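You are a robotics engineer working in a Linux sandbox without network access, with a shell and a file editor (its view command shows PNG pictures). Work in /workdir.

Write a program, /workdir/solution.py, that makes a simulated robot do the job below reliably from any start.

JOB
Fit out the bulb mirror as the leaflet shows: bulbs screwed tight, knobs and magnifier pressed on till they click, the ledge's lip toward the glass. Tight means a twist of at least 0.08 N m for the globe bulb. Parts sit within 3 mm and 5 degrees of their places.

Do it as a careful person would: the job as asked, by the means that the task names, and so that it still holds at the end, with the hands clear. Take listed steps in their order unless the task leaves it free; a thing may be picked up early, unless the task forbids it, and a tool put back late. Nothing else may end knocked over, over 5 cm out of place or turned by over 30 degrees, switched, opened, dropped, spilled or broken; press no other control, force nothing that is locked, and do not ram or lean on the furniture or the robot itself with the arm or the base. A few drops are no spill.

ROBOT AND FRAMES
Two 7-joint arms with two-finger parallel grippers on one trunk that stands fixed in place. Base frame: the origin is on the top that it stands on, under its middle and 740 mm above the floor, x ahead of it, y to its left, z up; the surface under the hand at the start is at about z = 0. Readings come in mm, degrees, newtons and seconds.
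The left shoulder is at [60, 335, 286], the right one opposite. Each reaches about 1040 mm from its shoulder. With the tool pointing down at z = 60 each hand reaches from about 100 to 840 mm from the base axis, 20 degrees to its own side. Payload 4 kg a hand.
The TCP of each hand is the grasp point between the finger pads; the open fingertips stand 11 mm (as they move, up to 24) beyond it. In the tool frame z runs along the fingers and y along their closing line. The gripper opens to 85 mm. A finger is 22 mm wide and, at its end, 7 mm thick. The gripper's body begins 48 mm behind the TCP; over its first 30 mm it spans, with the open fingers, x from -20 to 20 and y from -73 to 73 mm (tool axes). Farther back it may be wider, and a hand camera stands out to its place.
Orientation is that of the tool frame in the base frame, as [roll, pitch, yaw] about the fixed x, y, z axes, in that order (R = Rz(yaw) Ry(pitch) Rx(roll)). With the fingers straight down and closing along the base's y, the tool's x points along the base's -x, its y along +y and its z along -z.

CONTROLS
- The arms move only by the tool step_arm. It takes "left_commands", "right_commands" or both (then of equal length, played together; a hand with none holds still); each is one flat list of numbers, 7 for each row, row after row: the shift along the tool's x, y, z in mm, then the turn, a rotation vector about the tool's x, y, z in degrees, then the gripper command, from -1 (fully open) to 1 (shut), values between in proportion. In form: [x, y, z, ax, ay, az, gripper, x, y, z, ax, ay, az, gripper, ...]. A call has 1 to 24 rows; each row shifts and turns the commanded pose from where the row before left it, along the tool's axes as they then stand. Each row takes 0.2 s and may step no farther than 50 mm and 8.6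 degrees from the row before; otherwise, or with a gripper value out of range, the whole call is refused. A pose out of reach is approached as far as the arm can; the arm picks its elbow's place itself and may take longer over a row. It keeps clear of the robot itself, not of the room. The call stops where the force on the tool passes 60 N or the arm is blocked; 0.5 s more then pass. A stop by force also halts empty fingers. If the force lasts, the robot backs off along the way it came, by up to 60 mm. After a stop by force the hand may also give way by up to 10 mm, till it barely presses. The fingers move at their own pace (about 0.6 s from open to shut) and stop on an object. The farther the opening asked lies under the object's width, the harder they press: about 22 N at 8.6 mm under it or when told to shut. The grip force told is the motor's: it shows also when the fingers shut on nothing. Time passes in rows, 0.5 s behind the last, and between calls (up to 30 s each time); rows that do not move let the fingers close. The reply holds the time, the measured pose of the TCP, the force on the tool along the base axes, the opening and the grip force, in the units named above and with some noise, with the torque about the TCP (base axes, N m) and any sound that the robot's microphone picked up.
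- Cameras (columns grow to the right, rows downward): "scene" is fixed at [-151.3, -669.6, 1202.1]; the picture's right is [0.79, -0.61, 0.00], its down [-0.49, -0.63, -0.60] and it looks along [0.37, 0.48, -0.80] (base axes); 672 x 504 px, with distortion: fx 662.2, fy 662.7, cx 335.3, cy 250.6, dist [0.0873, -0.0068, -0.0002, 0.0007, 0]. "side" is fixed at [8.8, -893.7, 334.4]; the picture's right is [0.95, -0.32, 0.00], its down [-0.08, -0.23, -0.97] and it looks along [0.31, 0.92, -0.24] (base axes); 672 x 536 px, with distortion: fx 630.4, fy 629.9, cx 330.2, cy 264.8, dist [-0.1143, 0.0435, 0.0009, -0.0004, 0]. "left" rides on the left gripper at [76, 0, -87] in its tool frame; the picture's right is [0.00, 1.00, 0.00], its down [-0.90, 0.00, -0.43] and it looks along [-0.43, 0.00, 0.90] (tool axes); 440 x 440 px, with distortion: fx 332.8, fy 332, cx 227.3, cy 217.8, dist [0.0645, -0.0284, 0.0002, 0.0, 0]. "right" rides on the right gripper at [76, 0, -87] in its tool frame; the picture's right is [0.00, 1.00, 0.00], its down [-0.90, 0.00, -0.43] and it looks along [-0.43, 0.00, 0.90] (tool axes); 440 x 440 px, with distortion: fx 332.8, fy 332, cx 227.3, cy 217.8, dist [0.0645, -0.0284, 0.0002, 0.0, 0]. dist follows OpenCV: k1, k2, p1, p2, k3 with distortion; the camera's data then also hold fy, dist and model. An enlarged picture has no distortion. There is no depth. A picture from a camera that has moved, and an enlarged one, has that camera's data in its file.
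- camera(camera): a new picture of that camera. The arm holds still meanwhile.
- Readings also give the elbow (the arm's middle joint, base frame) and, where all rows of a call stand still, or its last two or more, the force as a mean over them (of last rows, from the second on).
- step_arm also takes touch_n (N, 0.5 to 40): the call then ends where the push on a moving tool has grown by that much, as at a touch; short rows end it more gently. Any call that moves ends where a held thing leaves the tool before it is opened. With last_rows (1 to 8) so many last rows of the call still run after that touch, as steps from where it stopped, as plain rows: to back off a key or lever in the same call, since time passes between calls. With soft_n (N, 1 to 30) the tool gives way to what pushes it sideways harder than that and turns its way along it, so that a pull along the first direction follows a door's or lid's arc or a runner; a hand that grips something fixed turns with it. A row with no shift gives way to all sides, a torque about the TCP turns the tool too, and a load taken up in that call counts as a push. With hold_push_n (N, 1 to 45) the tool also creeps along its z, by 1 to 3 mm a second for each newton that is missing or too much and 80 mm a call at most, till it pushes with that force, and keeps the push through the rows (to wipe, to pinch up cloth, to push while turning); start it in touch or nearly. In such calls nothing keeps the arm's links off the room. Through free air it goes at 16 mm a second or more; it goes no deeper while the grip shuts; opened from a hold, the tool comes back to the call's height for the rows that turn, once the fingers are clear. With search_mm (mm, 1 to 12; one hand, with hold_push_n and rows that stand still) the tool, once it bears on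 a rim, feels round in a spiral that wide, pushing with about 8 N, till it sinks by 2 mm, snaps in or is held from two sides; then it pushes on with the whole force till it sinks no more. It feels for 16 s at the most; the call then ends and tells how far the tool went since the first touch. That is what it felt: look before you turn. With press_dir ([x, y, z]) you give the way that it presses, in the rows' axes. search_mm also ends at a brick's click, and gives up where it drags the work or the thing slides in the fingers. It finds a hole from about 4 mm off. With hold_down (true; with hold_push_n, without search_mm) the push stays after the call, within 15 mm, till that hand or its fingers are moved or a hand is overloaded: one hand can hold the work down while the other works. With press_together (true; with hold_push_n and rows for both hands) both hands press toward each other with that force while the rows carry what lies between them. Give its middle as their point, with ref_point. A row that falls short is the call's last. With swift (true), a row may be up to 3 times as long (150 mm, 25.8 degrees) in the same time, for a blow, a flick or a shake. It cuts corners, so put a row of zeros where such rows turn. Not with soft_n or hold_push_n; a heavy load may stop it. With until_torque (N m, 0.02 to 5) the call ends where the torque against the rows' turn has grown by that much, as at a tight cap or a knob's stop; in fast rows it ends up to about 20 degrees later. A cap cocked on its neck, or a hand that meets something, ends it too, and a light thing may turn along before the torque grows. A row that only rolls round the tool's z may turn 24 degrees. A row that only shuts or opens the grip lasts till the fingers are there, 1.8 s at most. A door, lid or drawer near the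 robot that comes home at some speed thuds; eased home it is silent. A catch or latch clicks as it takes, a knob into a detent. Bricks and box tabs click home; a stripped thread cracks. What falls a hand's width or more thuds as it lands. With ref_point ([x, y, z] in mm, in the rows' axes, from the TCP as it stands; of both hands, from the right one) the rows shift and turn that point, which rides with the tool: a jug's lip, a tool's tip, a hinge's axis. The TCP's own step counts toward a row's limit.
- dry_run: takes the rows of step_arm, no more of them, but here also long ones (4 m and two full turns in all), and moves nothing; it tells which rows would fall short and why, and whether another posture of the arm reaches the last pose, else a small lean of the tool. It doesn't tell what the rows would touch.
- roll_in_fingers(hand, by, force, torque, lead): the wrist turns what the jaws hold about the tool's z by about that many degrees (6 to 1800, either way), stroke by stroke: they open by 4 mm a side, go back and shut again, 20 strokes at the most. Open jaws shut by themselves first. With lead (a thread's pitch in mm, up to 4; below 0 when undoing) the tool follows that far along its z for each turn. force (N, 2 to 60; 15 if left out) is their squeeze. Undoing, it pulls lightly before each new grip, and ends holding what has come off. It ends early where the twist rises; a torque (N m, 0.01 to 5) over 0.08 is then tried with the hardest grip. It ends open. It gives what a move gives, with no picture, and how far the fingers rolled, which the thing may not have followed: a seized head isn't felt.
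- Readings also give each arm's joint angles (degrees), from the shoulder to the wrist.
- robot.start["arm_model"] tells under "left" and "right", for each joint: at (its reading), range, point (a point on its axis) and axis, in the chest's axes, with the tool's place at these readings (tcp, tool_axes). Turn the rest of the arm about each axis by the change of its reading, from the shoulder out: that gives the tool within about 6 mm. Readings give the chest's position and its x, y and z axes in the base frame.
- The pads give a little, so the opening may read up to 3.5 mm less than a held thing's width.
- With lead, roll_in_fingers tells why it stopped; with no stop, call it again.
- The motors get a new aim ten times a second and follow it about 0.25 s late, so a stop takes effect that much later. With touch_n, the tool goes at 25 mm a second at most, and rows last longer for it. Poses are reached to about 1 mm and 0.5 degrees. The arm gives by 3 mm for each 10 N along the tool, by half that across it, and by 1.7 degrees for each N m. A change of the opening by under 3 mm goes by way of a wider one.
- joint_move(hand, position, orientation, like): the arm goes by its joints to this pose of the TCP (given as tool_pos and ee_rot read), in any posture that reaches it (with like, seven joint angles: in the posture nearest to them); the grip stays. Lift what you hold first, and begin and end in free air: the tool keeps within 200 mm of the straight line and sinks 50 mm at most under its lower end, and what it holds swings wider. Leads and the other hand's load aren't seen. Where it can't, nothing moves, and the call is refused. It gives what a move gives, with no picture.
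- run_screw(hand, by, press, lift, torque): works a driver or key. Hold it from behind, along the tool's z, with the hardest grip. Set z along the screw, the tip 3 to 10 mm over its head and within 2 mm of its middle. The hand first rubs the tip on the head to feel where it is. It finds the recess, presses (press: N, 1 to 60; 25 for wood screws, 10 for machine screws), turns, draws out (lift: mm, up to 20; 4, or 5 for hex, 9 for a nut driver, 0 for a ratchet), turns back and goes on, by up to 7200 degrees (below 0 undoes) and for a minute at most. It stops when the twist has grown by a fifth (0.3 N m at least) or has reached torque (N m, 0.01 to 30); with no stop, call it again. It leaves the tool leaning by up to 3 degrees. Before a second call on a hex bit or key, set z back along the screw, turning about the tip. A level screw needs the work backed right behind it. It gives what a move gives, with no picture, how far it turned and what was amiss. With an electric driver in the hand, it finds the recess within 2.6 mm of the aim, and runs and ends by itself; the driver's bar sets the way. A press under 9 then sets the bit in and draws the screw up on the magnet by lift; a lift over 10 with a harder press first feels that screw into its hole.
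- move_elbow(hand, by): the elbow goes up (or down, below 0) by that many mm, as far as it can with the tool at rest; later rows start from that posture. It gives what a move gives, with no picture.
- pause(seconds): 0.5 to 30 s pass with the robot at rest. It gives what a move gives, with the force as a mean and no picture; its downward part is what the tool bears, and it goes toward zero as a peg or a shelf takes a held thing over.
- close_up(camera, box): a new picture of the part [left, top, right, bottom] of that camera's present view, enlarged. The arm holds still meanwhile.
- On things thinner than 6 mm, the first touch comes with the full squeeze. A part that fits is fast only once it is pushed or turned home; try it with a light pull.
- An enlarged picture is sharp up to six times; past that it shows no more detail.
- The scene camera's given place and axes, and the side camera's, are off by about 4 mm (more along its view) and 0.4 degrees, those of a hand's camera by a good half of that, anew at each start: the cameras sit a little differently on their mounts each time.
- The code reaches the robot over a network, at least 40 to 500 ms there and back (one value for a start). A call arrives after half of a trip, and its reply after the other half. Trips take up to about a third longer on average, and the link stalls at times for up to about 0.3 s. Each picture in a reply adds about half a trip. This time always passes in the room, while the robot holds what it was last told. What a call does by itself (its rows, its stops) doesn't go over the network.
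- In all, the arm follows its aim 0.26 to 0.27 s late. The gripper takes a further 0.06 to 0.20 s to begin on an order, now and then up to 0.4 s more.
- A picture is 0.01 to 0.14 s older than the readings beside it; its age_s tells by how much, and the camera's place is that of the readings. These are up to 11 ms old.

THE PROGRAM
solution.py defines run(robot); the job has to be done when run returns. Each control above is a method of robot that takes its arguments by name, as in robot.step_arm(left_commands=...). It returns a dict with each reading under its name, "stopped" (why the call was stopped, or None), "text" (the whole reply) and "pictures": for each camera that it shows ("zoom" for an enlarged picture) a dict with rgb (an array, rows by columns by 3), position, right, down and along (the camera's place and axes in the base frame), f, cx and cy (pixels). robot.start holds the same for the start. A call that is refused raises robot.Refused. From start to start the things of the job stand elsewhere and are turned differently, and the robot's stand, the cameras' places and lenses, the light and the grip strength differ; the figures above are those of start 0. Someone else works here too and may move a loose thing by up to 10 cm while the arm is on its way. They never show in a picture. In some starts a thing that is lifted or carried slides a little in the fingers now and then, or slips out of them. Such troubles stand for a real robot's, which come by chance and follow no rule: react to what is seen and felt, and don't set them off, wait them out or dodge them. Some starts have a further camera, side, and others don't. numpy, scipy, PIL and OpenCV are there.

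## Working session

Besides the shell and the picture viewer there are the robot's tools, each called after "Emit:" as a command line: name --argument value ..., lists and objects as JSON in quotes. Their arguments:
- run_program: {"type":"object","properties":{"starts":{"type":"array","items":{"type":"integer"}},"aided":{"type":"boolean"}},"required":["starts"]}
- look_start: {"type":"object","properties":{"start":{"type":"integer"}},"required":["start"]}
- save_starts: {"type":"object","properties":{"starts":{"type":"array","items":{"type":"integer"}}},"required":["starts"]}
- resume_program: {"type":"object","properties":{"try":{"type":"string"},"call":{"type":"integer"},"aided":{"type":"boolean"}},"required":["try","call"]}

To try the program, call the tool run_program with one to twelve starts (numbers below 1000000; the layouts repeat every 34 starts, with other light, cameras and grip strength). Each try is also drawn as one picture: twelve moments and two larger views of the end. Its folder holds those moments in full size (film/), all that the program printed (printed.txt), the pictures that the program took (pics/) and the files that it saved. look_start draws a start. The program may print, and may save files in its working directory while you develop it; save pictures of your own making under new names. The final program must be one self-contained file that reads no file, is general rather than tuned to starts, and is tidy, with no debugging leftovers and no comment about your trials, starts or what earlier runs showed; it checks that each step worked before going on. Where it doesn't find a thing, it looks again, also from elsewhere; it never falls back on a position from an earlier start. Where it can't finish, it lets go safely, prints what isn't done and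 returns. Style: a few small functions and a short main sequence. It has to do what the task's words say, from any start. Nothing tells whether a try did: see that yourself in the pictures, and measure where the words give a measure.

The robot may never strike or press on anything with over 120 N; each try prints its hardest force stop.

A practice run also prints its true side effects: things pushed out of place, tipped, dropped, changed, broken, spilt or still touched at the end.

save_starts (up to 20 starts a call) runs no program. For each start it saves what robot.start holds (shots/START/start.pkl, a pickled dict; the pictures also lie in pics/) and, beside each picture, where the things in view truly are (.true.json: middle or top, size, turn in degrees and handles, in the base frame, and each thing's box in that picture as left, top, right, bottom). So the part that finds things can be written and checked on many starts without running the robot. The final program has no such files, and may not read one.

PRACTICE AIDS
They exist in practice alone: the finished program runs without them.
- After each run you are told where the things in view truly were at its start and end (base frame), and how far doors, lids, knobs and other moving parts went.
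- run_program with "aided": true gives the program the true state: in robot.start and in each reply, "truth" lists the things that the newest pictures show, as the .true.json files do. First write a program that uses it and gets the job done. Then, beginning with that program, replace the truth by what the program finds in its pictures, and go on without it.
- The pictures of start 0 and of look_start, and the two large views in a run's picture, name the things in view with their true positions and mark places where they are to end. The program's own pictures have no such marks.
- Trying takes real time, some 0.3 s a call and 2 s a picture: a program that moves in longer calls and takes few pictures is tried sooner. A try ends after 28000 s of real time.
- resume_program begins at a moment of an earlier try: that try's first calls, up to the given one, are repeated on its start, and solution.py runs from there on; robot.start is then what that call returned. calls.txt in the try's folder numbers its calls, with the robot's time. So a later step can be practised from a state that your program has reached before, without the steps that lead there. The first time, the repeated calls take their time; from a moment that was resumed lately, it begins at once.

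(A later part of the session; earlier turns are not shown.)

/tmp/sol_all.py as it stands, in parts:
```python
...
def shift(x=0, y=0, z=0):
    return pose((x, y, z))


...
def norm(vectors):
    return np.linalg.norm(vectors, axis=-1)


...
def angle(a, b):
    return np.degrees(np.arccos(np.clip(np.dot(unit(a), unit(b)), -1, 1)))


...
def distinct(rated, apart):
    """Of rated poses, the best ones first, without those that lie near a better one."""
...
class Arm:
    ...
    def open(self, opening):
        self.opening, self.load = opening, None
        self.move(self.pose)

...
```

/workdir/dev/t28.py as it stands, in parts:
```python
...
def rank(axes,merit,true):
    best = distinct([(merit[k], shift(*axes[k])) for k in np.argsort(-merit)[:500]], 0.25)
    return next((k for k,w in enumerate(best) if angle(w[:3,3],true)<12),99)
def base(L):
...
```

```bash
cd /workdir && python3 - <<'E'
s=open('dev/t28.py').read()
s=s.replace('''    best = distinct([(merit[k], shift(*axes[k])) for k in np.argsort(-merit)[:500]], 0.25)
    return next((k for k,w in enumerate(best) if angle(w[:3,3],true)<12),99)''','''    merit=merit.copy()
    for k in range(30):
        a=axes[merit.argmax()]
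        if angle(a,true)<10: return k
        merit[norm(axes-a)<0.2]=-99
    return 99''')
open('dev/t28.py','w').write(s)
E
python3 dev/t28.py
```

```text
a [[13, 11, 11, 10, 10, 10, 10, 9, 1, 1], [19, 19, 19, 19, 19, 18, 18, 12, 1, 1]]
b [[5, 3, 2, 1, 1, 1, 1, 1, 0, 0], [9, 9, 6, 6, 5, 5, 5, 5, 5, 1]]
e [[2, 2, 1, 1, 1, 1, 1, 1, 1, 0], [8, 5, 4, 4, 4, 3, 3, 3, 2, 1]]
f [[5, 4, 2, 2, 1, 1, 1, 1, 1, 0], [5, 4, 4, 4, 4, 3, 3, 3, 1, 1]]
g [[2, 2, 2, 2, 1, 1, 1, 1, 1, 1], [3, 3, 3, 2, 2, 2, 1, 1, 1, 0]]
h [[5, 2, 2, 1, 1, 1, 1, 1, 1, 1], [4, 2, 2, 2, 2, 2, 2, 2, 2, 1]]
i [[6, 6, 5, 5, 4, 3, 3, 3, 2, 1], [13, 12, 12, 10, 10, 10, 9, 6, 1, 1]]
j [[2, 1, 1, 1, 1, 1, 1, 1, 1, 1], [3, 3, 3, 2, 2, 2, 2, 1, 0, 0]]
k [[99, 99, 15, 13, 2, 2, 2, 2, 2, 2], [10, 6, 4, 2, 2, 2, 2, 2, 1, 1]]
l [[4, 2, 2, 2, 2, 2, 2, 1, 1, 1], [4, 2, 2, 2, 2, 2, 2, 2, 2, 2]]
m [[8, 2, 2, 2, 1, 1, 1, 1, 1, 1], [6, 2, 2, 2, 2, 2, 2, 2, 1, 1]]
```

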